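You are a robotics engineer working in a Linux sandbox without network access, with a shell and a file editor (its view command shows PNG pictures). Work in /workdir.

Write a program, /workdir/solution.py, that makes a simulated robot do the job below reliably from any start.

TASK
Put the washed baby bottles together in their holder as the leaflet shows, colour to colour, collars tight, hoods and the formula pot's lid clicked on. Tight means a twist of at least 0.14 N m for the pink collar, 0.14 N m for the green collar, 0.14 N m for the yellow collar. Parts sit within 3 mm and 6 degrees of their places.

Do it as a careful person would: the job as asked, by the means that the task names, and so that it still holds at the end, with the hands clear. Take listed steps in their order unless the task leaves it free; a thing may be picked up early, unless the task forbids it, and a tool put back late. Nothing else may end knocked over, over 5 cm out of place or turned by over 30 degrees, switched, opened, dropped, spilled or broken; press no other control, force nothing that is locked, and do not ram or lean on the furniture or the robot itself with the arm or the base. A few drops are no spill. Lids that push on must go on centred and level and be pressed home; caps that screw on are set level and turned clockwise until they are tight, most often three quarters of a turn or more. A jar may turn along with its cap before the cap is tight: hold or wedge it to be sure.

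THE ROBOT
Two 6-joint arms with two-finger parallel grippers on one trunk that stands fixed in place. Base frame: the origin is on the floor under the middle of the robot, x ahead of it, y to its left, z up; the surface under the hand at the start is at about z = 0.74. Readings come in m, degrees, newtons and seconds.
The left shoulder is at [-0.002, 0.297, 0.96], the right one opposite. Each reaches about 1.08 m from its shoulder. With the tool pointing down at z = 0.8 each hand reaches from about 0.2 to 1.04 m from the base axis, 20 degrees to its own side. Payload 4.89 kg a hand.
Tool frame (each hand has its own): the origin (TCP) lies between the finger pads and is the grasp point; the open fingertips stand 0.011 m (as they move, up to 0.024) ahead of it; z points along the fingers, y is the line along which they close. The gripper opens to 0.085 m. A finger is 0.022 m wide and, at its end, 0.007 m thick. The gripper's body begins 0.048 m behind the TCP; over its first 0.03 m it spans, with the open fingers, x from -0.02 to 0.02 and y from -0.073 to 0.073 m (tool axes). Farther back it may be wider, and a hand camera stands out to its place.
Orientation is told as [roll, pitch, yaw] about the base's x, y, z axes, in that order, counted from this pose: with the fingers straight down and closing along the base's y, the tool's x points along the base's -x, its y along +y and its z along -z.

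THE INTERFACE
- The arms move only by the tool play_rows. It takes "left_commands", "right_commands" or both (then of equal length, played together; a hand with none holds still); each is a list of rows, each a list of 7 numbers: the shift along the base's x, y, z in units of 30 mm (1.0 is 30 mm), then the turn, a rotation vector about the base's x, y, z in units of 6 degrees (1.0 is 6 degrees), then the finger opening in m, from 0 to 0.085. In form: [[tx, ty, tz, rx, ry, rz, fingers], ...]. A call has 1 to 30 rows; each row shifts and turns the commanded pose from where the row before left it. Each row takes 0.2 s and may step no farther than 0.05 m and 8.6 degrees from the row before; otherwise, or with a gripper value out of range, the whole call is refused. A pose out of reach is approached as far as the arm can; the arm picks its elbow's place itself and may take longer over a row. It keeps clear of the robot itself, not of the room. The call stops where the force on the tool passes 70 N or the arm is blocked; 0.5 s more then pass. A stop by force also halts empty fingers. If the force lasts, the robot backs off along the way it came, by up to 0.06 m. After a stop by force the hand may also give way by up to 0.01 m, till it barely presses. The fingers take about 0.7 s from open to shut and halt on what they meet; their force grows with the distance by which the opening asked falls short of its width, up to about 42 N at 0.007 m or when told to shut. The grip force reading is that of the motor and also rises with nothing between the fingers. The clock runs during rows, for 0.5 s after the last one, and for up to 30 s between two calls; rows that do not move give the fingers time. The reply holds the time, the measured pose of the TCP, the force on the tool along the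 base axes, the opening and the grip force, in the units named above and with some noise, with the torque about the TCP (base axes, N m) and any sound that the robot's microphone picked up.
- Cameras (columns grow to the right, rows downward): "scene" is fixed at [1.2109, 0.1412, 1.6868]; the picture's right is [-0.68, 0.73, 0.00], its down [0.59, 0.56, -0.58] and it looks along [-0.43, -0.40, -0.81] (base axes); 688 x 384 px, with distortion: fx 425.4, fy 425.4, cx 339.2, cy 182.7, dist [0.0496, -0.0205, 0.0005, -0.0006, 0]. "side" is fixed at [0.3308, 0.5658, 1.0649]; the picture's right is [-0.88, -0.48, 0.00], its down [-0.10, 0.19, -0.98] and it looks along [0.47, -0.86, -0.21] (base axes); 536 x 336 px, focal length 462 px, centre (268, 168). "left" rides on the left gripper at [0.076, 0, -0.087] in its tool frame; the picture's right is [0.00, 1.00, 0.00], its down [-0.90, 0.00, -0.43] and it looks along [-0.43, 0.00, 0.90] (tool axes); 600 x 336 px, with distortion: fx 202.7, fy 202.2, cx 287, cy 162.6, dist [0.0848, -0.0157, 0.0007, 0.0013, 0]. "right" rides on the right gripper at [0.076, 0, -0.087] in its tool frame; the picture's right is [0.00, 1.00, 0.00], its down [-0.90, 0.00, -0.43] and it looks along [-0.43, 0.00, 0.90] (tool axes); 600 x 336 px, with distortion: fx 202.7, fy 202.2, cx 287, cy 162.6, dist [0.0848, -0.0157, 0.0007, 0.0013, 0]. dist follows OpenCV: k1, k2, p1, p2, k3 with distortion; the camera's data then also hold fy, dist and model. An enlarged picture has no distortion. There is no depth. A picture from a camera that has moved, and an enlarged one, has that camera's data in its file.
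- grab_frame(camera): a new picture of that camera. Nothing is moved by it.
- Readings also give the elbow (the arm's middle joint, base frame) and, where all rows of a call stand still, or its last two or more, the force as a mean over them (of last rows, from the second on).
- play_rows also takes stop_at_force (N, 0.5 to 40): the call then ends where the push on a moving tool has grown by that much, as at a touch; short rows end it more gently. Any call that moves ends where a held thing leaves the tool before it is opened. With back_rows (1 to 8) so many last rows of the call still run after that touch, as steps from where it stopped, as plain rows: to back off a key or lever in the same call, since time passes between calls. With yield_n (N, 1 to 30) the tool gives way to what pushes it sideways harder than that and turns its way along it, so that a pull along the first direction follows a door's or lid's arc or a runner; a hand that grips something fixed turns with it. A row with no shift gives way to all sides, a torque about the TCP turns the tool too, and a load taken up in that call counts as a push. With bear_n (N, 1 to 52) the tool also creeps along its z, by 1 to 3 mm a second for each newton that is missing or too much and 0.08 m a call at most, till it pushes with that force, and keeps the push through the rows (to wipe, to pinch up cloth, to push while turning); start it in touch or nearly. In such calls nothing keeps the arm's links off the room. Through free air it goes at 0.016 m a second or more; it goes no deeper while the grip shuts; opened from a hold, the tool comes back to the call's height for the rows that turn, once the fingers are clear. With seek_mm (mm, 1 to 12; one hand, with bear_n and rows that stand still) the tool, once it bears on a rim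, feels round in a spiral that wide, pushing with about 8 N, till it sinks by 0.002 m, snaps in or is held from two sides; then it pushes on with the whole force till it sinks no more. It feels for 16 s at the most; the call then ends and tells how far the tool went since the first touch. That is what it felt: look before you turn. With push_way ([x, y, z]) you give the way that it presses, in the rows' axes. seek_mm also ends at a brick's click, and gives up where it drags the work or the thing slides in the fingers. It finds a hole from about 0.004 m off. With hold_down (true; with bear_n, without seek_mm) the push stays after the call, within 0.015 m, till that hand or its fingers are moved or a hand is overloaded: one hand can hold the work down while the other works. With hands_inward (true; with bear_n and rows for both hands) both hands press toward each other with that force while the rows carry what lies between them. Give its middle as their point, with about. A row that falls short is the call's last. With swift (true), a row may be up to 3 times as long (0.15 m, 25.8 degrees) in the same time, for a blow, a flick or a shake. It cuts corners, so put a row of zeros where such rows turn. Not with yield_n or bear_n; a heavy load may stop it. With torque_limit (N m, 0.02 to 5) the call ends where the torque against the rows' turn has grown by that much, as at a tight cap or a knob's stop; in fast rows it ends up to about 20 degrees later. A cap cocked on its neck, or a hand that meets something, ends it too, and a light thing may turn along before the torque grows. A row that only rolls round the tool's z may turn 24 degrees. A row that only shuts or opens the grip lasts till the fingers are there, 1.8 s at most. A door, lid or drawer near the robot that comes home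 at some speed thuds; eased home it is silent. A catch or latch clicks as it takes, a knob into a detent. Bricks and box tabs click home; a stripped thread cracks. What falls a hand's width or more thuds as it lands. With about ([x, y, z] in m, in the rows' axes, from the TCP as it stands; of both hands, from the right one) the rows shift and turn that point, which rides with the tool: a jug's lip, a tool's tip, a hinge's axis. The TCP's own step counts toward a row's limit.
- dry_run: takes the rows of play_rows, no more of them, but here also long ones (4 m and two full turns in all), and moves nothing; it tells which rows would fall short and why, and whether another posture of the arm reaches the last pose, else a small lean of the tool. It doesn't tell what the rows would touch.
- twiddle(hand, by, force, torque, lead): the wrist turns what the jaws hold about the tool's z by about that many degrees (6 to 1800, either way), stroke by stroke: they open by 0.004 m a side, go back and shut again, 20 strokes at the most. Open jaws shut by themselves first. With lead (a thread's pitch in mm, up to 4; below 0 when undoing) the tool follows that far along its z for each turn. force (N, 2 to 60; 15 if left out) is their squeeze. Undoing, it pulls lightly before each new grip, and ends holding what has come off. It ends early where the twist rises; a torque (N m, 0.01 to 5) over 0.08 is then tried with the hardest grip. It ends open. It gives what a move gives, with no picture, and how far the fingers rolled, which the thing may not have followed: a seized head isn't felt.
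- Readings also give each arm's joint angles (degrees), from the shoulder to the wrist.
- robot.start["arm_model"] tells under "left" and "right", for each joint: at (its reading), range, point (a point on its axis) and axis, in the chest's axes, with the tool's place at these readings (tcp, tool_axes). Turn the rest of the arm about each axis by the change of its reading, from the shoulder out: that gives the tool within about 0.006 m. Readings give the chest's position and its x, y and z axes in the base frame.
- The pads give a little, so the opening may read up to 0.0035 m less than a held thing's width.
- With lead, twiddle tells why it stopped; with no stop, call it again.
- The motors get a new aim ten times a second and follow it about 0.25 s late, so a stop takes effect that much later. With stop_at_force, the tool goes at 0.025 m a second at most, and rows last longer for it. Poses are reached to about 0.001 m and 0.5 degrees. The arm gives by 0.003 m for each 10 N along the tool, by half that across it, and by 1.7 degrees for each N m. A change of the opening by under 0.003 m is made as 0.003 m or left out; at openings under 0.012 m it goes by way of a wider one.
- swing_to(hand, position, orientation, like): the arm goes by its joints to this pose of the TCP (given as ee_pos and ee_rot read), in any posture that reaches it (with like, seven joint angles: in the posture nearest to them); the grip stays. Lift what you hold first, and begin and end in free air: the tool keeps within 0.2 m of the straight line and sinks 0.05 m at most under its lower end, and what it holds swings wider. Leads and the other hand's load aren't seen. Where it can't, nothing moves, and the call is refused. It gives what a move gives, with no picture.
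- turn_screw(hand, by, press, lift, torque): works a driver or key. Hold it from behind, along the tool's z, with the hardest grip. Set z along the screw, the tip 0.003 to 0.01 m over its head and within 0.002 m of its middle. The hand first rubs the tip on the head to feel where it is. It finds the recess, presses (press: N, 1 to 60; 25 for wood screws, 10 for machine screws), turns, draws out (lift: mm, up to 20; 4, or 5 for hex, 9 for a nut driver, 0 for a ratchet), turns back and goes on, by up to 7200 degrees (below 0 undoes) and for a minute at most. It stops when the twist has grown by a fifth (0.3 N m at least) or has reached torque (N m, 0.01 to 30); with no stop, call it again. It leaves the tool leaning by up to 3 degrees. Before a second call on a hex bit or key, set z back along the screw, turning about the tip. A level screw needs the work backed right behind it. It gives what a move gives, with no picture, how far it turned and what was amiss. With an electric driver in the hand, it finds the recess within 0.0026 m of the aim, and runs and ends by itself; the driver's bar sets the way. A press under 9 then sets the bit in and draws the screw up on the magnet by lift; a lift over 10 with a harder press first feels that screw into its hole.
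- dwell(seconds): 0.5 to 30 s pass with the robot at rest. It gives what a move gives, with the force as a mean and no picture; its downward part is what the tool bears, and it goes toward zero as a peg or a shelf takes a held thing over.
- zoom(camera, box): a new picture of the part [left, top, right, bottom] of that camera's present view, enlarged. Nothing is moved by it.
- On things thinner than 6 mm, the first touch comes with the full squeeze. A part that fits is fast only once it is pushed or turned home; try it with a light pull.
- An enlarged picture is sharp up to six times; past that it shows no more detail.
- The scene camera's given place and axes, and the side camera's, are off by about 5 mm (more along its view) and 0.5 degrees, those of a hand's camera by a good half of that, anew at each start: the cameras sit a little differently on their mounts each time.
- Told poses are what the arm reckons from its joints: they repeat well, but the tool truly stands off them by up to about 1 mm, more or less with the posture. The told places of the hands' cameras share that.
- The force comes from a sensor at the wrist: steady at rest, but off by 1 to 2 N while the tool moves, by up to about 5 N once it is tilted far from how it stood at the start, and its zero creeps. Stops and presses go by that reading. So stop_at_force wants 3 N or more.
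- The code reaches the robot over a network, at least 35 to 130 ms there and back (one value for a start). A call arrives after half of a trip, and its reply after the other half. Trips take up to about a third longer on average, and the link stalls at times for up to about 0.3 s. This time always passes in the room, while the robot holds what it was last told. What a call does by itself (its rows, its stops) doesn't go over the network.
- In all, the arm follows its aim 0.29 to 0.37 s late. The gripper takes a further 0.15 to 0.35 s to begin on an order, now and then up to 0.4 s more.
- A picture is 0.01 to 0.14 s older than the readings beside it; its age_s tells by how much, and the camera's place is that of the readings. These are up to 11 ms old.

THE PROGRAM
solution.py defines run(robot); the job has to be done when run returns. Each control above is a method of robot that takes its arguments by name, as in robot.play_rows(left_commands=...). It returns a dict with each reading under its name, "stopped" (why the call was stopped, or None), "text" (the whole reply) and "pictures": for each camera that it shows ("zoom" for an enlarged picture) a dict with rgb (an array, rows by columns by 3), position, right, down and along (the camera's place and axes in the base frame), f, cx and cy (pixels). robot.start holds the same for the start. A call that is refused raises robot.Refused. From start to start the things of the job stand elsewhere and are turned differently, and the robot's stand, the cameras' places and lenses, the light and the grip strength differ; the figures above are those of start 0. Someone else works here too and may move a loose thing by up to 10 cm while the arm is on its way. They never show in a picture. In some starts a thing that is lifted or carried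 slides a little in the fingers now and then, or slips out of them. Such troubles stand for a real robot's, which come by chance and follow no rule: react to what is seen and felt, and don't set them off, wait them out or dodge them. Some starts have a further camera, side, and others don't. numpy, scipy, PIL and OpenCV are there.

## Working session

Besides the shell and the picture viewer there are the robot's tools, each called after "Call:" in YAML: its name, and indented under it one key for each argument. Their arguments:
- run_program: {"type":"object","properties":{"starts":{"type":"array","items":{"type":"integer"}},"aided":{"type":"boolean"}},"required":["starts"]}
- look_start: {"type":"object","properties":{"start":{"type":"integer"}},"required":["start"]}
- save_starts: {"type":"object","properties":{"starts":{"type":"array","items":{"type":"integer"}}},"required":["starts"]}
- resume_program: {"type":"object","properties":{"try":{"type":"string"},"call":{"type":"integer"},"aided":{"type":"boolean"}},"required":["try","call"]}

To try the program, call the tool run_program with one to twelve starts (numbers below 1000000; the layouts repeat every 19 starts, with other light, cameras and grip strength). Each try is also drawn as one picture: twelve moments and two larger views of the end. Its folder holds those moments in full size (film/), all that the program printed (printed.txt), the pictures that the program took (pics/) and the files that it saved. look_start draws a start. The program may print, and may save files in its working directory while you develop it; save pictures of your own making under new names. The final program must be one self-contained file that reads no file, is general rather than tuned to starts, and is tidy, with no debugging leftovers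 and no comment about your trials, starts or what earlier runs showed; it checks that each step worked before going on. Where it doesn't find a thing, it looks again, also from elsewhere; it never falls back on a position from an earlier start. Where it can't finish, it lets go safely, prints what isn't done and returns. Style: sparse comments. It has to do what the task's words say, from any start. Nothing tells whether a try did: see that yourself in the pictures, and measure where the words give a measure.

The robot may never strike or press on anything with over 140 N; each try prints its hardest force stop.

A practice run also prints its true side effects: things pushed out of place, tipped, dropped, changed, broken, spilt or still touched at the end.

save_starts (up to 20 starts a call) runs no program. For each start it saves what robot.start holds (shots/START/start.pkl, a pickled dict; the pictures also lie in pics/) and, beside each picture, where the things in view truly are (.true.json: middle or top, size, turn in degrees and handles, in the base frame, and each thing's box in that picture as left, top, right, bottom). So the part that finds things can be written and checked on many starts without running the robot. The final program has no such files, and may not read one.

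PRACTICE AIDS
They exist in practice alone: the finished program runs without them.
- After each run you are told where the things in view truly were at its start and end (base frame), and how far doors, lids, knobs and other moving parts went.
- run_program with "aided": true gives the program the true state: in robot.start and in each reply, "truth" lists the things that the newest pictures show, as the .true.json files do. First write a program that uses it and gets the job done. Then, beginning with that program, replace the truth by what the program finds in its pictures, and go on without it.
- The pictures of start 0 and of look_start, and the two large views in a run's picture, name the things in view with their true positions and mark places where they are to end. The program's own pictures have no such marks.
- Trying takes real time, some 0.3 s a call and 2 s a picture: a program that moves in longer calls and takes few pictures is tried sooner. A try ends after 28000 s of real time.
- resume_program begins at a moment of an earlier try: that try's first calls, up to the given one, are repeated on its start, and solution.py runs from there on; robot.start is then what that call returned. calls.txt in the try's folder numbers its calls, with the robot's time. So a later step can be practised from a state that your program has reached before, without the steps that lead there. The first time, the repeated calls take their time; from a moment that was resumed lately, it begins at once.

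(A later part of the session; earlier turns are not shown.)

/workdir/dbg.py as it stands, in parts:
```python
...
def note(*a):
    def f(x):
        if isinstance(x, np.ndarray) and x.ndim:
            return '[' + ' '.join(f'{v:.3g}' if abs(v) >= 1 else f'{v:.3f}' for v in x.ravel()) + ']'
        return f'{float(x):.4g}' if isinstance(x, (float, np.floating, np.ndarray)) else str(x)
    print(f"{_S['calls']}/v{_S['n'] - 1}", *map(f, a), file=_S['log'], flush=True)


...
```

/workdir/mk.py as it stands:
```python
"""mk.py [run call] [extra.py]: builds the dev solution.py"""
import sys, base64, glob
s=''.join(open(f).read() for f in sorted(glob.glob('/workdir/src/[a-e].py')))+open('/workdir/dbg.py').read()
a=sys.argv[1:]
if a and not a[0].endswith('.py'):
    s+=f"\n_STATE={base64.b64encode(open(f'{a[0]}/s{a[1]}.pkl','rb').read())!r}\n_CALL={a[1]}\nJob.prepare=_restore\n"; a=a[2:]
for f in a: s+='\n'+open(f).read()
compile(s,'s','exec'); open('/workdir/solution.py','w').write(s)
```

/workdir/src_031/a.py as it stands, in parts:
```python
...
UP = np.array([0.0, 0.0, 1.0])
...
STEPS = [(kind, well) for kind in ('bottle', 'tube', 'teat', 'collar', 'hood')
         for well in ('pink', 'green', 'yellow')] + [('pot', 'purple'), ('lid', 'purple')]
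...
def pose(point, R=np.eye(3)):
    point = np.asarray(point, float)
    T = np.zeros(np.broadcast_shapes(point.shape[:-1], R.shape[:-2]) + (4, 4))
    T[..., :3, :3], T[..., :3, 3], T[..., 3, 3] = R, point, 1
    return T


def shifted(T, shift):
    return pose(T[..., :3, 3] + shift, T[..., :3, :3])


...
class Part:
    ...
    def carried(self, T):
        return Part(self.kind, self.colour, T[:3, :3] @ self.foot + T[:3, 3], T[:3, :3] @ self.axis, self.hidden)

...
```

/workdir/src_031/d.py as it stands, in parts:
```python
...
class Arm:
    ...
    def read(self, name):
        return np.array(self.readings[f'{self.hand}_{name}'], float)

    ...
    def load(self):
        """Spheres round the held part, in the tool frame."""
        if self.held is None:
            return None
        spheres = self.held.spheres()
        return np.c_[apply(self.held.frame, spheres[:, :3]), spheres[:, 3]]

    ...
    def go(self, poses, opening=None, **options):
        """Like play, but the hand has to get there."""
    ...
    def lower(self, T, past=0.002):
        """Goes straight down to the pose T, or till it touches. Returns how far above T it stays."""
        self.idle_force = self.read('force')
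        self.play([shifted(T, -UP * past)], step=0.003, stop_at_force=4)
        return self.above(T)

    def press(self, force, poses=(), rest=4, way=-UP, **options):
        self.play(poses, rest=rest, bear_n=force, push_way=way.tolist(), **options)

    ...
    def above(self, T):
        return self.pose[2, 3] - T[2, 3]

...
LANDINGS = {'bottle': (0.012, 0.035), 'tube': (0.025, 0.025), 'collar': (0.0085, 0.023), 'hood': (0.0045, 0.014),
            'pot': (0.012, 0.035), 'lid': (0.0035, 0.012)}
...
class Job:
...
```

View /workdir/v/a.png

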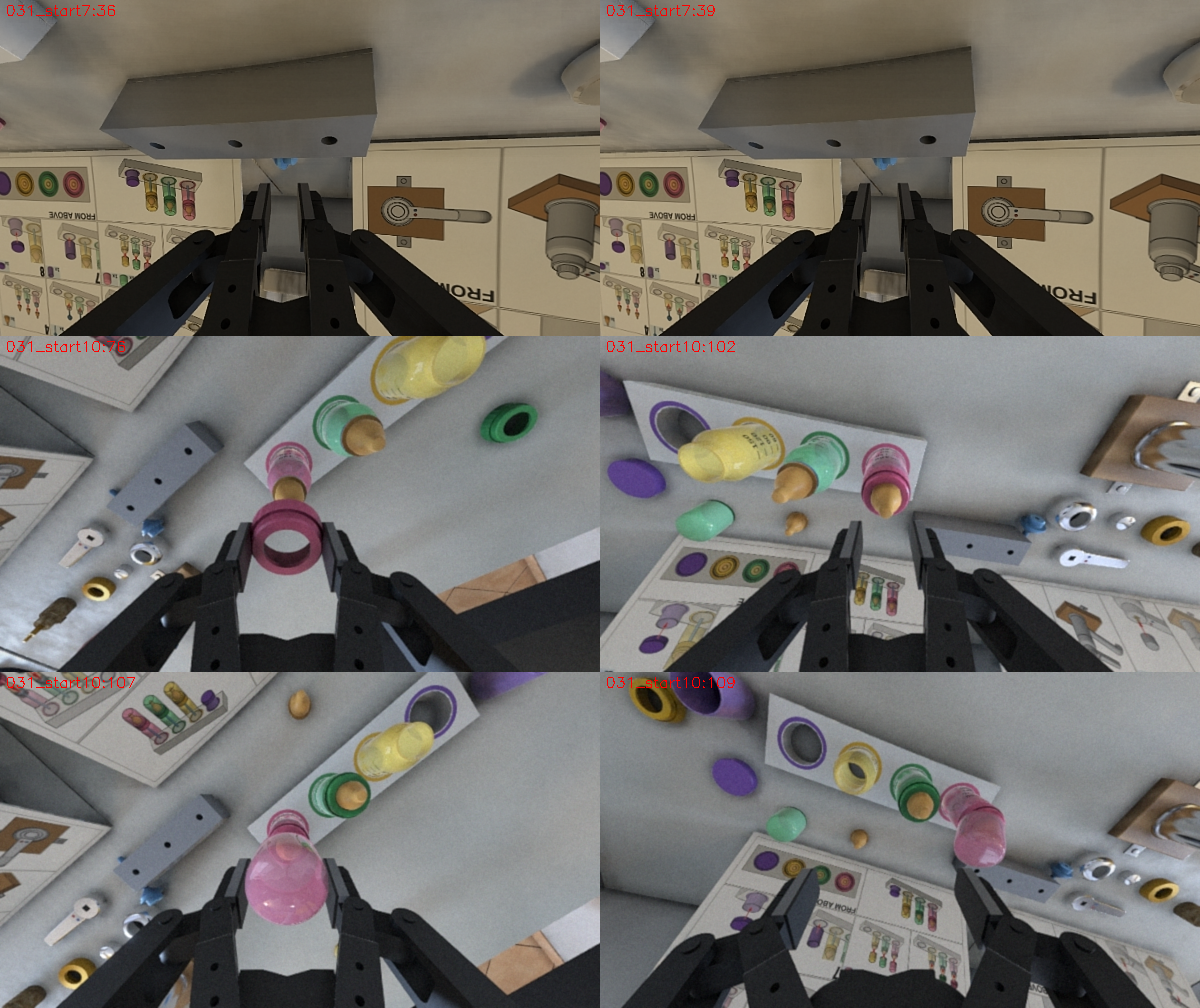

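```bash
cd /workdir && cat > t46.py <<'E'
import sys,re,glob,collections
C=collections.defaultdict(list)
for f in sorted(sum((glob.glob(f'runs/{r}_start*/log.txt') for r in sys.argv[1:]),[])):
    kind=None; cur=None
    for l in open(f):
        w=l.split()
        if w[1]=='take': kind=w[3]; cur=None
        if w[1]=='lowered' and kind!='teat': cur=[round(float(w[2])*1000,1)]; C[kind].append(cur)
        if w[1] in('seek','hop') and cur is not None: cur.append(round(float(w[2])*1000,1))
        if w[1]=='flange': C['teat'].append([round(float(w[2])*1000,1),int(w[3])][:1+(w[3]!='0')])
for k,v in C.items(): print(k,len(v),collections.Counter(len(x)-1 for x in v),[x for x in v if len(x)>2 or k=='teat' and (len(x)>1 or x[0]>1)])
E
python t46.py 031; python t46.py 027 028 029 030; grep -h -B4 -A1 TROUBLE runs/031_start{0,3,11,12,15}/log.txt | cut -c1-190
```

```text
bottle 24 Counter({0: 19, 1: 5}) []
tube 22 Counter({0: 22}) []
teat 29 Counter({0: 22, 1: 7}) [[7.0], [7.1, 1], [7.3, 2], [7.2], [-1.2, 1], [4.1], [7.9], [7.1, 1], [7.7, 2], [-0.9, 3], [5.5], [-1.4, 1]]
collar 28 Counter({1: 14, 3: 8, 0: 6}) [[15.5, 15.5, 15.8, 15.5], [14.9, 14.8, 14.7, 14.7], [15.7, 15.9, 16.0, 15.7], [15.2, 15.2, 15.4, 14.6], [15.7, 15.4, 15.2, 15.0], [17.5, 17.1, 13.0, 5.7], [14.1, 13.6, 13.6, 13.8], [15.1, 11.2, 11.5, 5.3]]
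hood 22 Counter({1: 16, 0: 4, 3: 2}) [[7.1, 6.8, 7.2, 6.9], [8.4, 8.4, 8.6, 2.4]]
pot 8 Counter({1: 6, 0: 2}) []
lid 8 Counter({1: 7, 0: 1}) []
203/v31   flange 0.007091 1 [0.300 -0.200 -0.200]
207/v31   lowered 0.008891 0.0269
209/v31   flange 0.007291 2 [-0.700 0.400 0.200]
212/v31    ! stopped in row 3 (right hand): the held thing left the tool; the commanded pose is now the measured one
212/v31 TROUBLE pink ('teat',) the right arm did not get there: stopped in row 3 (right hand): the held thing left the tool; the commanded pose is now the measured one
218/v33   track 0.9938 [-0.885 -0.459]
--
142/v27 holder left [0.758 -0.204] 0.8866 [-0.005 0.002 0.005] [0.003 0.014 -0.003]
145/v28 take left tube blue [0.910 0.077 0.751] 0.8965 err [1.7, 0.1, -0.3] tilt 80/80 open 0.018 slant 180 False 
149/v28   width 0.007 39.4
150/v28    ! stopped in row 3 (left hand): the held thing left the tool; the commanded pose is now the measured one
150/v28 TROUBLE yellow ('tube',) the part slipped out of the fingers
157/v30   track 0.9984 [-0.258 -0.344]
--
157/v30   confirm tube 1 [0.868 -0.567] err [3.3, 4.6, -2.5] tilt 0/8
161/v31 take left tube blue [0.912 0.091 0.751] 0.8564 err [1.6, 0.4, 0.0] tilt 80/81 open 0.018 slant 180 False 
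166/v31   width 0.0067 39.2
167/v31    ! stopped in row 3 (left hand): the held thing left the tool; the commanded pose is now the measured one
167/v31 TROUBLE yellow ('tube',) the part slipped out of the fingers
174/v33   track 0.9984 [0.164 0.233]
--
86/v17   lowered -0.0003585 [-0.600 -0.500 1.8]
91/v18 take right tube blue [0.642 0.226 0.751] 0.8161 err [-2.0, 0.3, -0.1] tilt 80/80 open 0.054 slant 40 True 
94/v18   width 0.032 32.7
96/v18    ! stopped in row 5 (right hand): the held thing left the tool; the commanded pose is now the measured one
96/v18 TROUBLE pink ('tube',) the part slipped out of the fingers
102/v20   track 0.9984 [0.058 -0.293]
--
318/v50   confirm teat 0.5102 [-0.278 1.69] err [-1.9, 1.1, 0.0] tilt 0/0
321/v51 take right collar pink [0.702 -0.115 0.750] 0.8194 err [-1.7, 0.9, 0.0] tilt 0/0 open 0.068 slant 0 True 
326/v51   width 0.0475 32.4
328/v51    ! stopped in row 9 (right hand): the held thing left the tool; the commanded pose is now the measured one heard: thud
328/v51 TROUBLE pink ('collar',) the part slipped out of the fingers
334/v53   track 0.9953 [-0.318 -0.144]
--
264/v44   in hand 0.3429 0.8577 [-0.168 0.518 1.22] prior err [-0.9, 0.2, -1.1] tilt 0/3 fit err [-1.1, 0.7, 0.2] tilt 0/3
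271/v44   lowered 0.01326 0.0239
273/v44   flange 0.004146 0 [-0.400 -0.400 0.200]
276/v44    ! stopped in row 4 (right hand): the held thing left the tool; the commanded pose is now the measured one
276/v44 TROUBLE yellow ('teat',) the right arm did not get there: stopped in row 4 (right hand): the held thing left the tool; the commanded pose is now the measured one
282/v46   track 0.9921 [-0.071 -0.130]
--
283/v47   confirm teat 0.3696 [-0.026 0.073] err [-0.5, 0.7, 0.0] tilt 0/0
286/v48 take right collar pink [0.353 0.072 0.750] 0.8456 err [0.5, 0.2, 0.0] tilt 0/0 open 0.068 slant 0 True 
291/v48   width 0.0472 31.4
293/v48    ! stopped in row 13 (right hand): the held thing left the tool; the commanded pose is now the measured one heard: thud
293/v48 TROUBLE pink ('collar',) the part slipped out of the fingers
299/v50   track 0.9937 [0.013 -0.124]
--
614/v63   pressed 0.000777 18 heard: snap
620/v64 take right hood yellow [0.435 -0.042 0.763] 0.7536 err [0.7, 0.3, 0.0] tilt 0/0 open 0.068 slant 0 True 
625/v64   width 0.0476 30.8
627/v64    ! stopped in row 8 (right hand): the held thing left the tool; the commanded pose is now the measured one
627/v64 TROUBLE yellow ('hood',) the part slipped out of the fingers
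633/v66   track 0.9917 [0.282 -0.029]
--
204/v32   confirm teat 0.9579 [-0.429 -0.369] err [1.4, 0.7, 0.0] tilt 0/0
207/v33 take right teat amber [0.721 -0.562 0.759] 0.9616 err [1.7, -0.1, 0.0] tilt 0/0 open 0.053 slant -25 False 
212/v33   width 0.0213 6.1
214/v33    ! stopped in row 19 (right hand): the held thing left the tool; the commanded pose is now the measured one heard: thud
214/v33 TROUBLE yellow ('teat',) the part slipped out of the fingers
220/v35   track 0.9984 [-0.524 0.255]
--
271/v42   track 0.9938 [-0.023 -0.040]
271/v42   confirm teat 0.5319 [0.256 0.405] err [2.1, 0.2, 0.0] tilt 0/0
274/v43 take right collar pink [0.487 0.023 0.750] 0.85 err [1.5, 0.3, 0.0] tilt 0/0 open 0.068 slant 0 True 
279/v43   width 0 28
279/v43 TROUBLE pink ('collar',) the fingers did not close on the part
285/v45   track 0.9984 [0.046 -0.118]
--
285/v45   confirm teat 0.4082 [-0.171 0.309] err [1.9, 0.4, 0.0] tilt 0/0
292/v48 take right collar pink [0.422 0.044 0.750] 0.8969 err [1.7, 0.1, 0.0] tilt 0/0 open 0.068 slant 0 True 
297/v48   width 0.0477 35.3
299/v48    ! stopped in row 14 (right hand): the held thing left the tool; the commanded pose is now the measured one heard: thud
299/v48 TROUBLE pink ('collar',) the part slipped out of the fingers
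305/v50   track 0.9968 [-0.096 0.237]
--
321/v52   lowered 0.01407 [-0.100 0.300 0.400]
322/v52   seek 0.01357 [1.18 -2] 
323/v52   seek 0.01357 [0.979 2.9] 
324/v52   seek 0.01377 [-3.82 3.2] 
325/v52 TROUBLE pink ('collar',) the part does not go into its place
328/v53   in hand 0.4384 0.7549 [0.582 -0.436 1.48] prior err [-1.3, 0.7, -2.4] tilt 0/5 fit err [-0.7, 0.2, -1.0] tilt 0/5
--
623/v70   pressed -3.769e-05 23 heard: snap
629/v71 take right pot purple [0.609 -0.468 0.771] 0.8759 err [1.5, -0.1, -0.0] tilt 0/0 open 0.07 slant -5 True 
634/v71   width 0.0492 35.3
636/v71    ! stopped in row 4 (right hand): the held thing left the tool; the commanded pose is now the measured one
636/v71 TROUBLE purple ('pot',) the part slipped out of the fingers
642/v73   track 0.9963 [-0.253 0.534]
645/v74 take right pot purple [0.606 -0.480 0.771] 0.8737 err [2.0, 0.2, -0.0] tilt 0/0 open 0.07 slant 5 True 
650/v74   width 0.0495 35.5
652/v74    ! stopped in row 6 (right hand): the held thing left the tool; the commanded pose is now the measured one
652/v74 TROUBLE purple ('pot',) the part slipped out of the fingers
658/v76   track 0.9907 [0.009 -0.207]
661/v77 take right pot purple [0.631 -0.506 0.771] 0.7903 err [0.6, 7.5, 6.0] tilt 0/90 open 0.07 slant 15 True 
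666/v77   width 0.0423 34.8
666/v77 TROUBLE purple ('pot',) the fingers did not close on the part
672/v79   track 0.9944 [0.155 0.002]Traceback (most recent call last):
  File "/workdir/t46.py", line 10, in <module>
    if w[1]=='flange': C['teat'].append([round(float(w[2])*1000,1),int(w[3])][:1+(w[3]!='0')])
                                                                   ~~~^^^^^^
ValueError: invalid literal for int() with base 10: '[-0.100'
```

```bash
cd /workdir && for s in 0 2 3 11 12 15; do echo == $s; grep -A12 "take right teat" runs/031_start$s/log.txt | grep "take right teat\|lowered\|flange\|in hand\|confirm\|TROUBLE\|width" | grep -B4 -A5 "flange 0.00[3-9]" | cut -c1-150; done; sed -n '/holder left/,+22p' runs/031_start3/log.txt | cut -c1-170
```

```text
== 0
185/v30   width 0.0204 14.5
188/v31   confirm tube 0.7429 [-0.032 -0.402] err [2.4, 0.4, 0.5] tilt 0/0
188/v31   in hand 0.5333 0.8125 [-0.036 0.032 0.397] prior err [-0.5, -0.2, -1.2] tilt 0/1 fit err [-0.5, -0.2, -0.8] tilt 0/1
195/v31   lowered 0.009188 0.0216
197/v31   flange 0.006991 0 [0.200 0.100 0.700]
201/v31   lowered 0.01039 0.0269
203/v31   flange 0.007091 1 [0.300 -0.200 -0.200]
207/v31   lowered 0.008891 0.0269
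209/v31   flange 0.007291 2 [-0.700 0.400 0.200]
212/v31 TROUBLE pink ('teat',) the right arm did not get there: stopped in row 3 (right hand): the held thing left the tool; the commanded pose is now
222/v35 take right teat amber [0.704 -0.390 0.759] 0.9344 err [0.9, 1.1, 0.0] tilt 0/0 open 0.053 slant 0 True 
227/v35   width 0.0216 7.5
230/v36   confirm tube 1 [-0.234 0.214] err [0.4, 1.4, 0.5] tilt 0/0
230/v36   in hand 0.2955 0.8107 [0.167 0.076 0.542] prior err [2.4, -0.3, -1.1] tilt 0/2 fit err [2.6, -0.2, -0.6] tilt 0/2
235/v36   lowered 0.009033 0.0216
237/v36   flange 0.007191 0 [0.200 -0.400 0.700]
241/v36   lowered 0.008291 0.0231
243/v36   flange -0.001209 1 [0.400 -0.100 1.9]
246/v37   confirm teat 0.9053 [1.12 -0.062] err [1.5, 1.1, 0.0] tilt 0/0
249/v38 take right teat amber [0.641 -0.421 0.759] 0.927 err [1.6, 0.7, 0.0] tilt 0/0 open 0.053 slant 0 True 
254/v38   width 0.0216 7.4
== 2
203/v33   width 0.022 7.6
206/v34   confirm tube 0.5952 [-0.371 -0.085] err [1.6, -1.4, 0.5] tilt 0/0
206/v34   in hand 0.2653 0.8749 [-0.010 0.046 0.080] prior err [0.2, -0.6, -1.1] tilt 0/3 fit err [0.2, -0.6, -1.0] tilt 0/3
213/v34   lowered 0.008571 0.022
215/v34   flange 0.007891 0 [0.100 0.000 0.100]
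219/v34   lowered 0.008491 0.0232
221/v34   flange 0.007091 1 [-0.100 -0.100 0.400]
226/v34   lowered 0.006991 0.0237
228/v34   flange 0.007691 2 [-0.200 -0.200 0.100]
232/v34   lowered 0.008091 0.0232
== 3
271/v45   width 0.0215 8.7
274/v46   confirm tube 0.5 [0.153 1.01] err [1.3, 1.6, 0.5] tilt 0/0
274/v46   in hand 0.4444 0.8464 [0.002 0.002 3.95] prior err [-1.0, 0.8, -1.9] tilt 0/4 fit err [-1.0, 0.8, 2.0] tilt 0/4
281/v46   lowered 0.0138 0.0252
283/v46   flange 0.005546 0 [-0.100 0.200 -0.700]
288/v46   lowered 0.006146 0.0233
290/v46   flange -0.001354 1 [0.400 0.300 -0.500]
293/v47   confirm teat 0.4205 [0.774 -0.250] err [0.2, 1.5, -0.0] tilt 0/0
== 11
== 12
261/v43   width 0.0216 8.7
264/v44   confirm tube 0.4737 [0.524 0.740] err [0.6, 0.9, 0.5] tilt 0/0
264/v44   in hand 0.3429 0.8577 [-0.168 0.518 1.22] prior err [-0.9, 0.2, -1.1] tilt 0/3 fit err [-1.1, 0.7, 0.2] tilt 0/3
271/v44   lowered 0.01326 0.0239
273/v44   flange 0.004146 0 [-0.400 -0.400 0.200]
276/v44 TROUBLE yellow ('teat',) the right arm did not get there: stopped in row 4 (right hand): the held thing left the tool; the commanded pose is n
282/v46   confirm teat 0.91 [0.964 0.497] err [0.1, 1.1, 0.0] tilt 0/0
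282/v46   confirm teat 0.8657 [0.856 -0.252] err [0.3, 0.5, -0.0] tilt 0/0
282/v46   confirm teat 0.4821 [-0.980 -0.137] err [-0.5, 0.7, 0.0] tilt 0/0
== 15
142/v27 holder left [0.758 -0.204] 0.8866 [-0.005 0.002 0.005] [0.003 0.014 -0.003]
145/v28 take left tube blue [0.910 0.077 0.751] 0.8965 err [1.7, 0.1, -0.3] tilt 80/80 open 0.018 slant 180 False 
149/v28   width 0.007 39.4
150/v28    ! stopped in row 3 (left hand): the held thing left the tool; the commanded pose is now the measured one
150/v28 TROUBLE yellow ('tube',) the part slipped out of the fingers
157/v30   track 0.9984 [-0.258 -0.344]
157/v30   confirm tube 0.8929 [0.464 -0.368] err [0.0, -0.1, 0.5] tilt 0/0
157/v30   confirm tube 1 [0.868 -0.567] err [3.3, 4.6, -2.5] tilt 0/8
161/v31 take left tube blue [0.912 0.091 0.751] 0.8564 err [1.6, 0.4, 0.0] tilt 80/81 open 0.018 slant 180 False 
166/v31   width 0.0067 39.2
167/v31    ! stopped in row 3 (left hand): the held thing left the tool; the commanded pose is now the measured one
167/v31 TROUBLE yellow ('tube',) the part slipped out of the fingers
174/v33   track 0.9984 [0.164 0.233]
174/v33   confirm tube 0.8772 [0.068 0.048] err [0.3, 0.2, 0.5] tilt 0/0
174/v33   confirm tube 0.989 [0.006 0.059] err [3.5, 4.9, -2.5] tilt 0/8
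178/v34 take left tube blue [0.911 0.105 0.751] 0.8549 err [1.0, -0.1, 0.1] tilt 80/81 open 0.018 slant 180 False 
183/v34   width 0.003 34.3
186/v35   in hand 0.947 0.7845 [-0.911 1.9 -0.483] prior err [0.7, -1.2, 2.5] tilt 80/80 fit err [-0.2, 0.7, 2.0] tilt 77/80
188/v35   set down [0.540 -0.180 0.751] 0.003138
196/v36 take right tube blue [0.541 -0.179 0.751] 0.8909 err [0.4, 0.6, 0.1] tilt 80/81 open 0.054 slant 40 True 
201/v36   width 0.0314 39.7
204/v37   track 0.9892 [0.798 0.640]
204/v37   in hand 0.8299 0.8042 [1.03 0.152 -0.405] prior err [-0.2, 0.7, -0.4] tilt 0/1 fit err [0.9, 0.9, -0.8] tilt 1/1
```

```bash
cd /workdir && cat t34.py; python t34.py 031 2>&1 | tail -40; python - <<'E'
import pickle
d=pickle.load(open('/workdir/runs/031_start0/v31.pkl','rb'))
T=d[3]; T=T['things'] if isinstance(T,dict) else T
print(T[:3])
E
```

```text
import re,glob,sys,numpy as np
for run in sys.argv[1:]:
  rows=[]
  for f in sorted(glob.glob(f'runs/{run}_*/log.txt')):
    kind=None;tube=fit=low=None
    for l in open(f):
        w=l.split()
        if w[1]=='take': kind=w[3]; tube=fit=low=None
        if kind!='teat': continue
        if w[1:3]==['confirm','tube']: tube=np.array(eval(re.search(r'err (\[.*?\])',l)[1]))
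        if w[1:3]==['in','hand']:
            m=re.search(r'prior err (\[.*?\]) tilt (\d+)/(\d+) fit err (\[.*?\])',l)
            if m: pr,fit,tl=np.array(eval(m[1])),np.array(eval(m[4])),m[3]
        if w[1]=='lowered': low=float(w[2])
        if w[1]=='flange' and tube is not None and fit is not None:
            d=(fit-tube)[:2]; rows.append((np.hypot(*d),f.split('/')[1][4:],d.round(1),(pr-tube)[:2].round(1),tl,round(low*1000,1),'FAIL' if float(w[2])>0.0035 else ''))
  for r in sorted(rows,key=lambda r:r[0]): print('%.1f'%r[0],*r[1:])
  print()
0.3 start10 [ 0.1 -0.3] [ 0.  -0.3] 1 8.1 
0.5 start12 [-0.5  0. ] [-0.4 -0.1] 1 13.3 
0.6 start2 [-0.3  0.5] [-0.2  0.6] 1 9.8 
0.6 start11 [-0.6  0.1] [-0.5  0.1] 2 10.0 
0.8 start7 [-0.1  0.8] [-0.3  0.7] 1 8.3 
0.9 start2 [-0.9 -0.2] [-0.8 -0.4] 3 8.2 
1.2 start15 [-1.  -0.7] [-0.9 -0.7] 1 14.0 
1.3 start12 [-1.  -0.8] [-0.7 -0.9] 2 12.7 
1.3 start11 [-0.9  1. ] [-0.8  1. ] 3 9.5 
1.4 start7 [0.8 1.1] [0.8 1. ] 2 8.2 
1.6 start2 [-1.4  0.8] [-1.4  0.8] 3 8.6 FAIL
1.6 start2 [-1.4  0.8] [-1.4  0.8] 3 8.5 FAIL
1.6 start2 [-1.4  0.8] [-1.4  0.8] 3 7.0 FAIL
1.6 start2 [-1.4  0.8] [-1.4  0.8] 3 8.1 
1.6 start15 [-1.6 -0.4] [-1.1 -0.5] 2 12.3 
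1.7 start12 [-1.7 -0.2] [-1.5 -0.7] 3 13.3 FAIL
1.7 start10 [ 0.4 -1.7] [ 0.5 -1.7] 2 12.5 
1.8 start0 [ 1.8 -0.2] [ 1.5 -0.3] 2 6.3 
1.9 start15 [ 0.4 -1.9] [ 0.4 -1.9] 1 9.2 
2.1 start3 [-1.9  0.9] [-1.8  0.7] 3 7.1 
2.4 start3 [-2.3 -0.8] [-2.3 -0.8] 4 13.8 FAIL
2.4 start3 [-2.3 -0.8] [-2.3 -0.8] 4 6.1 
2.5 start11 [1.8 1.7] [1.9 1.4] 1 7.6 
2.7 start0 [ 2.2 -1.6] [ 2.  -1.7] 2 9.0 FAIL
2.7 start0 [ 2.2 -1.6] [ 2.  -1.7] 2 8.3 
3.0 start0 [-2.9 -0.6] [-2.9 -0.6] 1 9.2 FAIL
3.0 start0 [-2.9 -0.6] [-2.9 -0.6] 1 10.4 FAIL
3.0 start0 [-2.9 -0.6] [-2.9 -0.6] 1 8.9 FAIL
6.3 start3 [-3.9 -4.9] [-4.  -4.9] 0 8.5 

[{'name': 'pink baby bottle', 'centre': [0.806, -0.135, 0.801], 'size': [0.05, 0.05, 0.11], 'yaw': 77.0, 'tilt': 0, 'foot_top_z': [0.746, 0.856]}, {'name': 'vent tube', 'centre': [0.807, -0.134, 0.822], 'size': [0.034, 0.034, 0.093], 'yaw': -1.0, 'tilt': 0, 'foot_top_z': [0.776, 0.869]}, {'name': 'teat', 'centre': [0.703, -0.391, 0.759], 'size': [0.033, 0.033, 0.038], 'yaw': 116.0, 'tilt': 0, 'foot_top_z': [0.74, 0.778]}]
```

```bash
cd /workdir && cat > t47.py <<'E'
import re,glob,sys,pickle,numpy as np
np.set_printoptions(precision=1,suppress=True,linewidth=200)
for f in sorted(sum((glob.glob(f'runs/{r}_start*/log.txt') for r in sys.argv[1:]),[])):
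    D=f[:-8]; G={'take':[],'confirm':[],'hand':[]}; hand='right'; seen=set(); rev=False
    for l in open(f):
        w=l.split()
        if w[1]=='take': hand=w[2]; kind=w[3]; rev=False
        if w[1]=='TROUBLE': rev=True
        m=re.search(r'err (\[.*?\]) tilt (\d+)/(\d+)',l)
        if not m or hand!='right' or rev or int(m[3])>3: continue
        e=np.array(eval(m[1]))[:2]; T=pickle.load(open(f"{D}/{w[0].split('/')[1]}.pkl",'rb'))[1]
        if T[2,2]>-0.96 or np.hypot(*e)>5: continue
        X=T[:2,0]/np.hypot(*T[:2,0]); Y=T[:2,1]/np.hypot(*T[:2,1])
        key={'take':'take','confirm':'confirm','in':'hand'}.get(w[1])
        if key: G[key].append((e,X,Y,w[2] if key=='confirm' else kind))
    # unknown: b(2), take c(2), confirm c(2), hand cx
    A=[];y=[];lab=[]
    for key,off in (('take',2),('confirm',4),('hand',6)):
        for e,X,Y,kind in G[key]:
            a=np.zeros((2,7)); a[:,:2]=np.eye(2); a[:,off]=X
            if key!='hand': a[:,off+1]=Y
            A.append(a); y.append(e); lab.append(key)
    A=np.concatenate(A); y=np.concatenate(y); x=np.linalg.lstsq(A,y,rcond=None)[0]; r=(y-A@x).reshape(-1,2); lab=np.array(lab)
    print(D[5:],'base',x[:2],'take',x[2:4],'confirm',x[4:6],'hand',x[6:],'rms',np.array([np.sqrt((r[lab==k]**2).mean()) for k in G]),[len(G[k]) for k in G], 'by kind',{k:np.mean([[ (e-x[:2])@X,(e-x[:2])@Y] for e,X,Y,kk in G['confirm'] if kk==k],0) for k in ('tube','teat','collar') if any(g[3]==k for g in G['confirm'])})
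E
python t47.py 031 030 | sed 's/array//g'
```

```text
030_start0 base [0.7 0.3] take [-0.5 -0.2] confirm [ 0.7 -0.6] hand [-0.5] rms [0.6 0.8 0.8] [18, 21, 18] by kind {'tube': ([ 1.2, -0.6]), 'teat': ([-0.4, -0.3]), 'collar': ([-0.6, -0.8])}
030_start10 base [0.4 1.1] take [-0.6  0.1] confirm [-0.1 -0.1] hand [-0.4] rms [0.5 0.7 0.8] [13, 13, 13] by kind {'tube': ([ 0.5, -0.2]), 'teat': ([-0.6, -0.1]), 'collar': ([-1.4, -0.2])}
030_start11 base [-1.2  0.5] take [-0.5  0.4] confirm [0.  0.1] hand [-0.] rms [0.5 0.6 0.9] [10, 8, 10] by kind {'tube': ([ 0.6, -0.1]), 'teat': ([-0.4,  0. ]), 'collar': ([-0.7,  0.6])}
030_start12 base [0.1 0.1] take [-0.1 -0. ] confirm [ 0.1 -0.1] hand [-0.1] rms [0.4 0.8 0.8] [15, 14, 15] by kind {'tube': ([ 0.7, -0.2]), 'teat': ([-0.8,  0. ]), 'collar': ([-0.3,  0.3])}
030_start15 base [1.1 0.1] take [-0.7  0.1] confirm [-0.4 -0.7] hand [-1.] rms [0.3 0.5 0.6] [5, 3, 5] by kind {'tube': ([-0.4, -0.7])}
030_start16 base [-0.5  0.8] take [0.3 0.2] confirm [0.  0.4] hand [0.6] rms [0.4 0.5 0.8] [15, 12, 13] by kind {'tube': ([0.4, 0.4]), 'teat': ([-0.2,  0.2]), 'collar': ([-0.6,  0.6])}
030_start17 base [-0.1  1.1] take [0.1 0. ] confirm [-0.   0.2] hand [0.2] rms [0.4 0.5 1. ] [14, 12, 13] by kind {'tube': ([0.3, 0.2]), 'teat': ([-0.4,  0.2]), 'collar': ([-0.3,  0.1])}
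030_start18 base [ 0.2 -0.3] take [0.4 0.6] confirm [0.7 1. ] hand [0.5] rms [0.5 0.5 0.6] [13, 12, 13] by kind {'tube': ([1.2, 1.2]), 'teat': ([0.7, 0.7]), 'collar': ([-0.2,  0.8])}
030_start2 base [ 0.9 -0.5] take [0.1 0.2] confirm [ 0.1 -0. ] hand [0.2] rms [0.4 0.4 0.5] [22, 9, 21] by kind {'tube': ([0.3, 0.1]), 'teat': ([-0.5, -0.4])}
030_start3 base [0.6 0.7] take [-0.3 -0.2] confirm [-0.4 -0.4] hand [0.2] rms [0.3 0.6 0.7] [12, 10, 10] by kind {'tube': ([-0.2, -0.3]), 'teat': ([-0.8, -0.7]), 'collar': ([-0.8, -0.2])}
030_start7 base [0.2 0.1] take [-0.5 -0.1] confirm [-0.9  0.1] hand [-0.6] rms [0.4 0.4 0.5] [10, 7, 10] by kind {'tube': ([-0.5,  0. ]), 'teat': ([-1.3,  0.1]), 'collar': ([-1.7,  0.3])}
030_start8 base [1.1 0.1] take [ 0.1 -0.2] confirm [ 0.  -0.3] hand [-0.1] rms [0.4 0.6 0.8] [13, 12, 12] by kind {'tube': ([ 0.7, -0.4]), 'teat': ([-0.6, -0.1]), 'collar': ([-0.8, -0.5])}
031_start0 base [1.  0.4] take [-0.4  0.1] confirm [-0.1  0.2] hand [-0.8] rms [0.5 0.7 0.8] [13, 11, 13] by kind {'tube': ([0.5, 0.3]), 'teat': ([-0.8,  0.7]), 'collar': ([-0.8, -0.5])}
031_start10 base [0.3 1. ] take [-0.7  0.5] confirm [-0.4  0.2] hand [-0.7] rms [0.5 0.7 0.7] [15, 8, 15] by kind {'tube': ([0.2, 0.1]), 'teat': ([-1.3,  0.4]), 'collar': ([-0.6, -0. ])}
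031_start11 base [-1.2  0.5] take [-0.1  0.2] confirm [-0.4  0.2] hand [0.] rms [0.5 0.4 1. ] [14, 12, 13] by kind {'tube': ([-0. ,  0.3]), 'teat': ([-0.6,  0.3]), 'collar': ([-0.9, -0.1])}
031_start12 base [0.1 0.1] take [-0.1  0.2] confirm [-0.1 -0.2] hand [-0.] rms [0.4 0.5 0.6] [15, 11, 13] by kind {'tube': ([ 0.3, -0.1]), 'teat': ([-0.8, -0.2]), 'collar': ([-0.4, -0.3])}
031_start15 base [1.5 0.1] take [-0.2 -0.1] confirm [ 0.1 -0.1] hand [-0.9] rms [0.4 0.5 1. ] [18, 12, 14] by kind {'tube': ([ 0.6, -0.2]), 'teat': ([-0.2, -0.1]), 'collar': ([-0.4,  0.1])}
031_start2 base [ 0.9 -0.6] take [0.1 0. ] confirm [ 0.1 -0.1] hand [0.1] rms [0.4 0.5 0.5] [13, 12, 13] by kind {'tube': ([0.7, 0.1]), 'teat': ([-0.5, -0.1]), 'collar': ([-0.4, -0.4])}
031_start3 base [0.4 0.3] take [-0.2 -0.4] confirm [-0.2 -0.6] hand [-0.4] rms [0.4 0.5 0.7] [13, 10, 12] by kind {'tube': ([ 0.2, -0.5]), 'teat': ([-0.7, -0.7]), 'collar': ([-0.2, -0.6])}
031_start7 base [0.2 0.4] take [-0.5 -0.5] confirm [-0.8 -0.6] hand [-0.8] rms [0.3 0.4 0.4] [10, 8, 10] by kind {'tube': ([-0.4, -0.7]), 'teat': ([-1. , -0.7]), 'collar': ([-1.3, -0.3])}
```

```bash
cd /workdir && cat ed.py; ls runs/031_start10/s*.pkl | sed 's/.*\/s//' | sort -n | tr '\n' ' '; cat > x1.py <<'E'
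def _contact(arm, idle):
    part = arm.held.carried(arm.pose)
    force = arm.read('force') - arm.idle_force
    torque = arm.read('ft_torque') - idle + np.cross(arm.pose[:3, 3] - part.foot, force)
    return np.cross(UP, torque)[:2] / max(force[2], 2), force
_land = Job.land
def land(self, kind, T):
    arm = self.right
    top = LANDINGS[kind][1] + 0.001
    for d in [(0, 0), (1, 0), (0, 1), (-1, 0), (0, -1), (.7, .7), (-.7, -.7)]:
        aim = shifted(T, 0.003 * np.array([*d, 0]))
        arm.go([shifted(aim, UP * top)], rest=3)
        idle = arm.read('ft_torque')
        short = arm.lower(aim, 0)
        c0 = _contact(arm, idle)
        if short > LANDINGS[kind][0]:
            arm.press(7)
        note('  probe', kind, d, short, arm.above(T), 1000 * c0[0], c0[1], 1000 * _contact(arm, idle)[0], _contact(arm, idle)[1], arm.read('ft_torque') - idle)
        arm.go([shifted(arm.pose, UP * (top - arm.above(T)))])
    arm.go([shifted(T, UP * top)])
    return _land(self, kind, T)
Job.land = land
STEPS.remove(('tube', 'yellow')); STEPS.remove(('teat', 'yellow')); STEPS.remove(('collar', 'yellow')); STEPS.remove(('hood', 'yellow'))
E
python mk.py runs/031_start10 333 x1.py
```

```text
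def sub(f,a,b):
    f='/workdir/src/'+f+'.py'; s=open(f).read(); assert s.count(a)==1,(f,a,s.count(a)); open(f,'w').write(s.replace(a,b))
def span(f,a,b,new):
    f='/workdir/src/'+f+'.py'; s=open(f).read(); assert s.count(a)==1,(f,a,s.count(a)); i=s.index(a); j=s.index(b,i) if b else len(s); open(f,'w').write(s[:i]+new+s[j:])
21.pkl 39.pkl 55.pkl 73.pkl 96.pkl 110.pkl 125.pkl 151.pkl 167.pkl 181.pkl 197.pkl 211.pkl 225.pkl 241.pkl 257.pkl 273.pkl 287.pkl 310.pkl 333.pkl 364.pkl 395.pkl 425.pkl 453.pkl 481.pkl 567.pkl 635.pkl 674.pkl 688.pkl 702.pkl 716.pkl 730.pkl 744.pkl 758.pkl 772.pkl 786.pkl 808.pkl 827.pkl 
```

Call:
resume_program:
  try: "runs/031_start10"
  call: 333
  aided: true

```text
start 10: the program ran to its end; ended at 1499 s after 445 calls; force stops 0; side effects: none; picture: runs/032_start10/film.png
truly, at the start (base frame, m): pink baby bottle middle [0.527, -0.159, 0.795], turned 54.0 degrees; vent tube middle [0.692, -0.042, 0.751], turned 174.0 degrees; teat middle [0.634, 0.0, 0.759], turned -68.0 degrees; green baby bottle middle [0.777, -0.127, 0.795], turned -73.0 degrees; vent tube middle [0.538, 0.126, 0.76], turned 5.0 degrees; teat middle [0.783, -0.262, 0.759], turned -178.0 degrees; yellow baby bottle middle [0.558, -0.037, 0.795], turned -121.0 degrees; vent tube middle [0.75, 0.105, 0.751], turned -129.0 degrees; teat middle [0.478, -0.539, 0.759], turned 159.0 degrees; formula pot middle [0.636, -0.475, 0.771], turned -107.0 degrees; pink collar middle [0.54, -0.256, 0.75], turned -135.0 degrees; pink hood middle [0.6, -0.591, 0.763], turned 12.0 degrees; green collar middle [0.51, -0.377, 0.75], turned 12.0 degrees; green hood middle [0.788, -0.382, 0.763], turned 96.0 degrees; yellow collar middle [0.674,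 -0.558, 0.75], turned 153.0 degrees; yellow hood middle [0.411, -0.069, 0.763], turned 3.0 degrees
truly, at the end (base frame, m): pink baby bottle middle [0.657, -0.133, 0.801], turned -79.0 degrees; vent tube middle [0.657, -0.213, 0.822], turned 103.0 degrees; teat middle [0.657, -0.132, 0.878], turned 158.0 degrees; green baby bottle middle [0.657, -0.213, 0.801], turned 176.0 degrees; vent tube middle [0.658, -0.133, 0.822], turned -102.0 degrees; teat middle [0.783, -0.262, 0.759], turned -178.0 degrees; yellow baby bottle middle [0.655, -0.293, 0.801], turned -149.0 degrees; vent tube middle [0.75, 0.105, 0.751], turned -129.0 degrees; teat middle [0.657, -0.213, 0.878], turned 93.0 degrees; formula pot middle [0.655, -0.373, 0.777], turned -93.0 degrees; pink collar middle [0.657, -0.133, 0.855], turned 152.0 degrees; pink hood middle [0.657, -0.133, 0.88], turned 54.0 degrees; green collar middle [0.657, -0.213, 0.855], turned -116.0 degrees; green hood middle [0.657, -0.213, 0.88], turned 117.0 degrees; yellow collar middle [0.674, -0.558, 0.75], turned 153.0 degrees; yellow hood middle [0.411, -0.069, 0.763], turned 3.0 degrees
At the pink well: the part does not go into its place.
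The bottles and the pot are put together.
```

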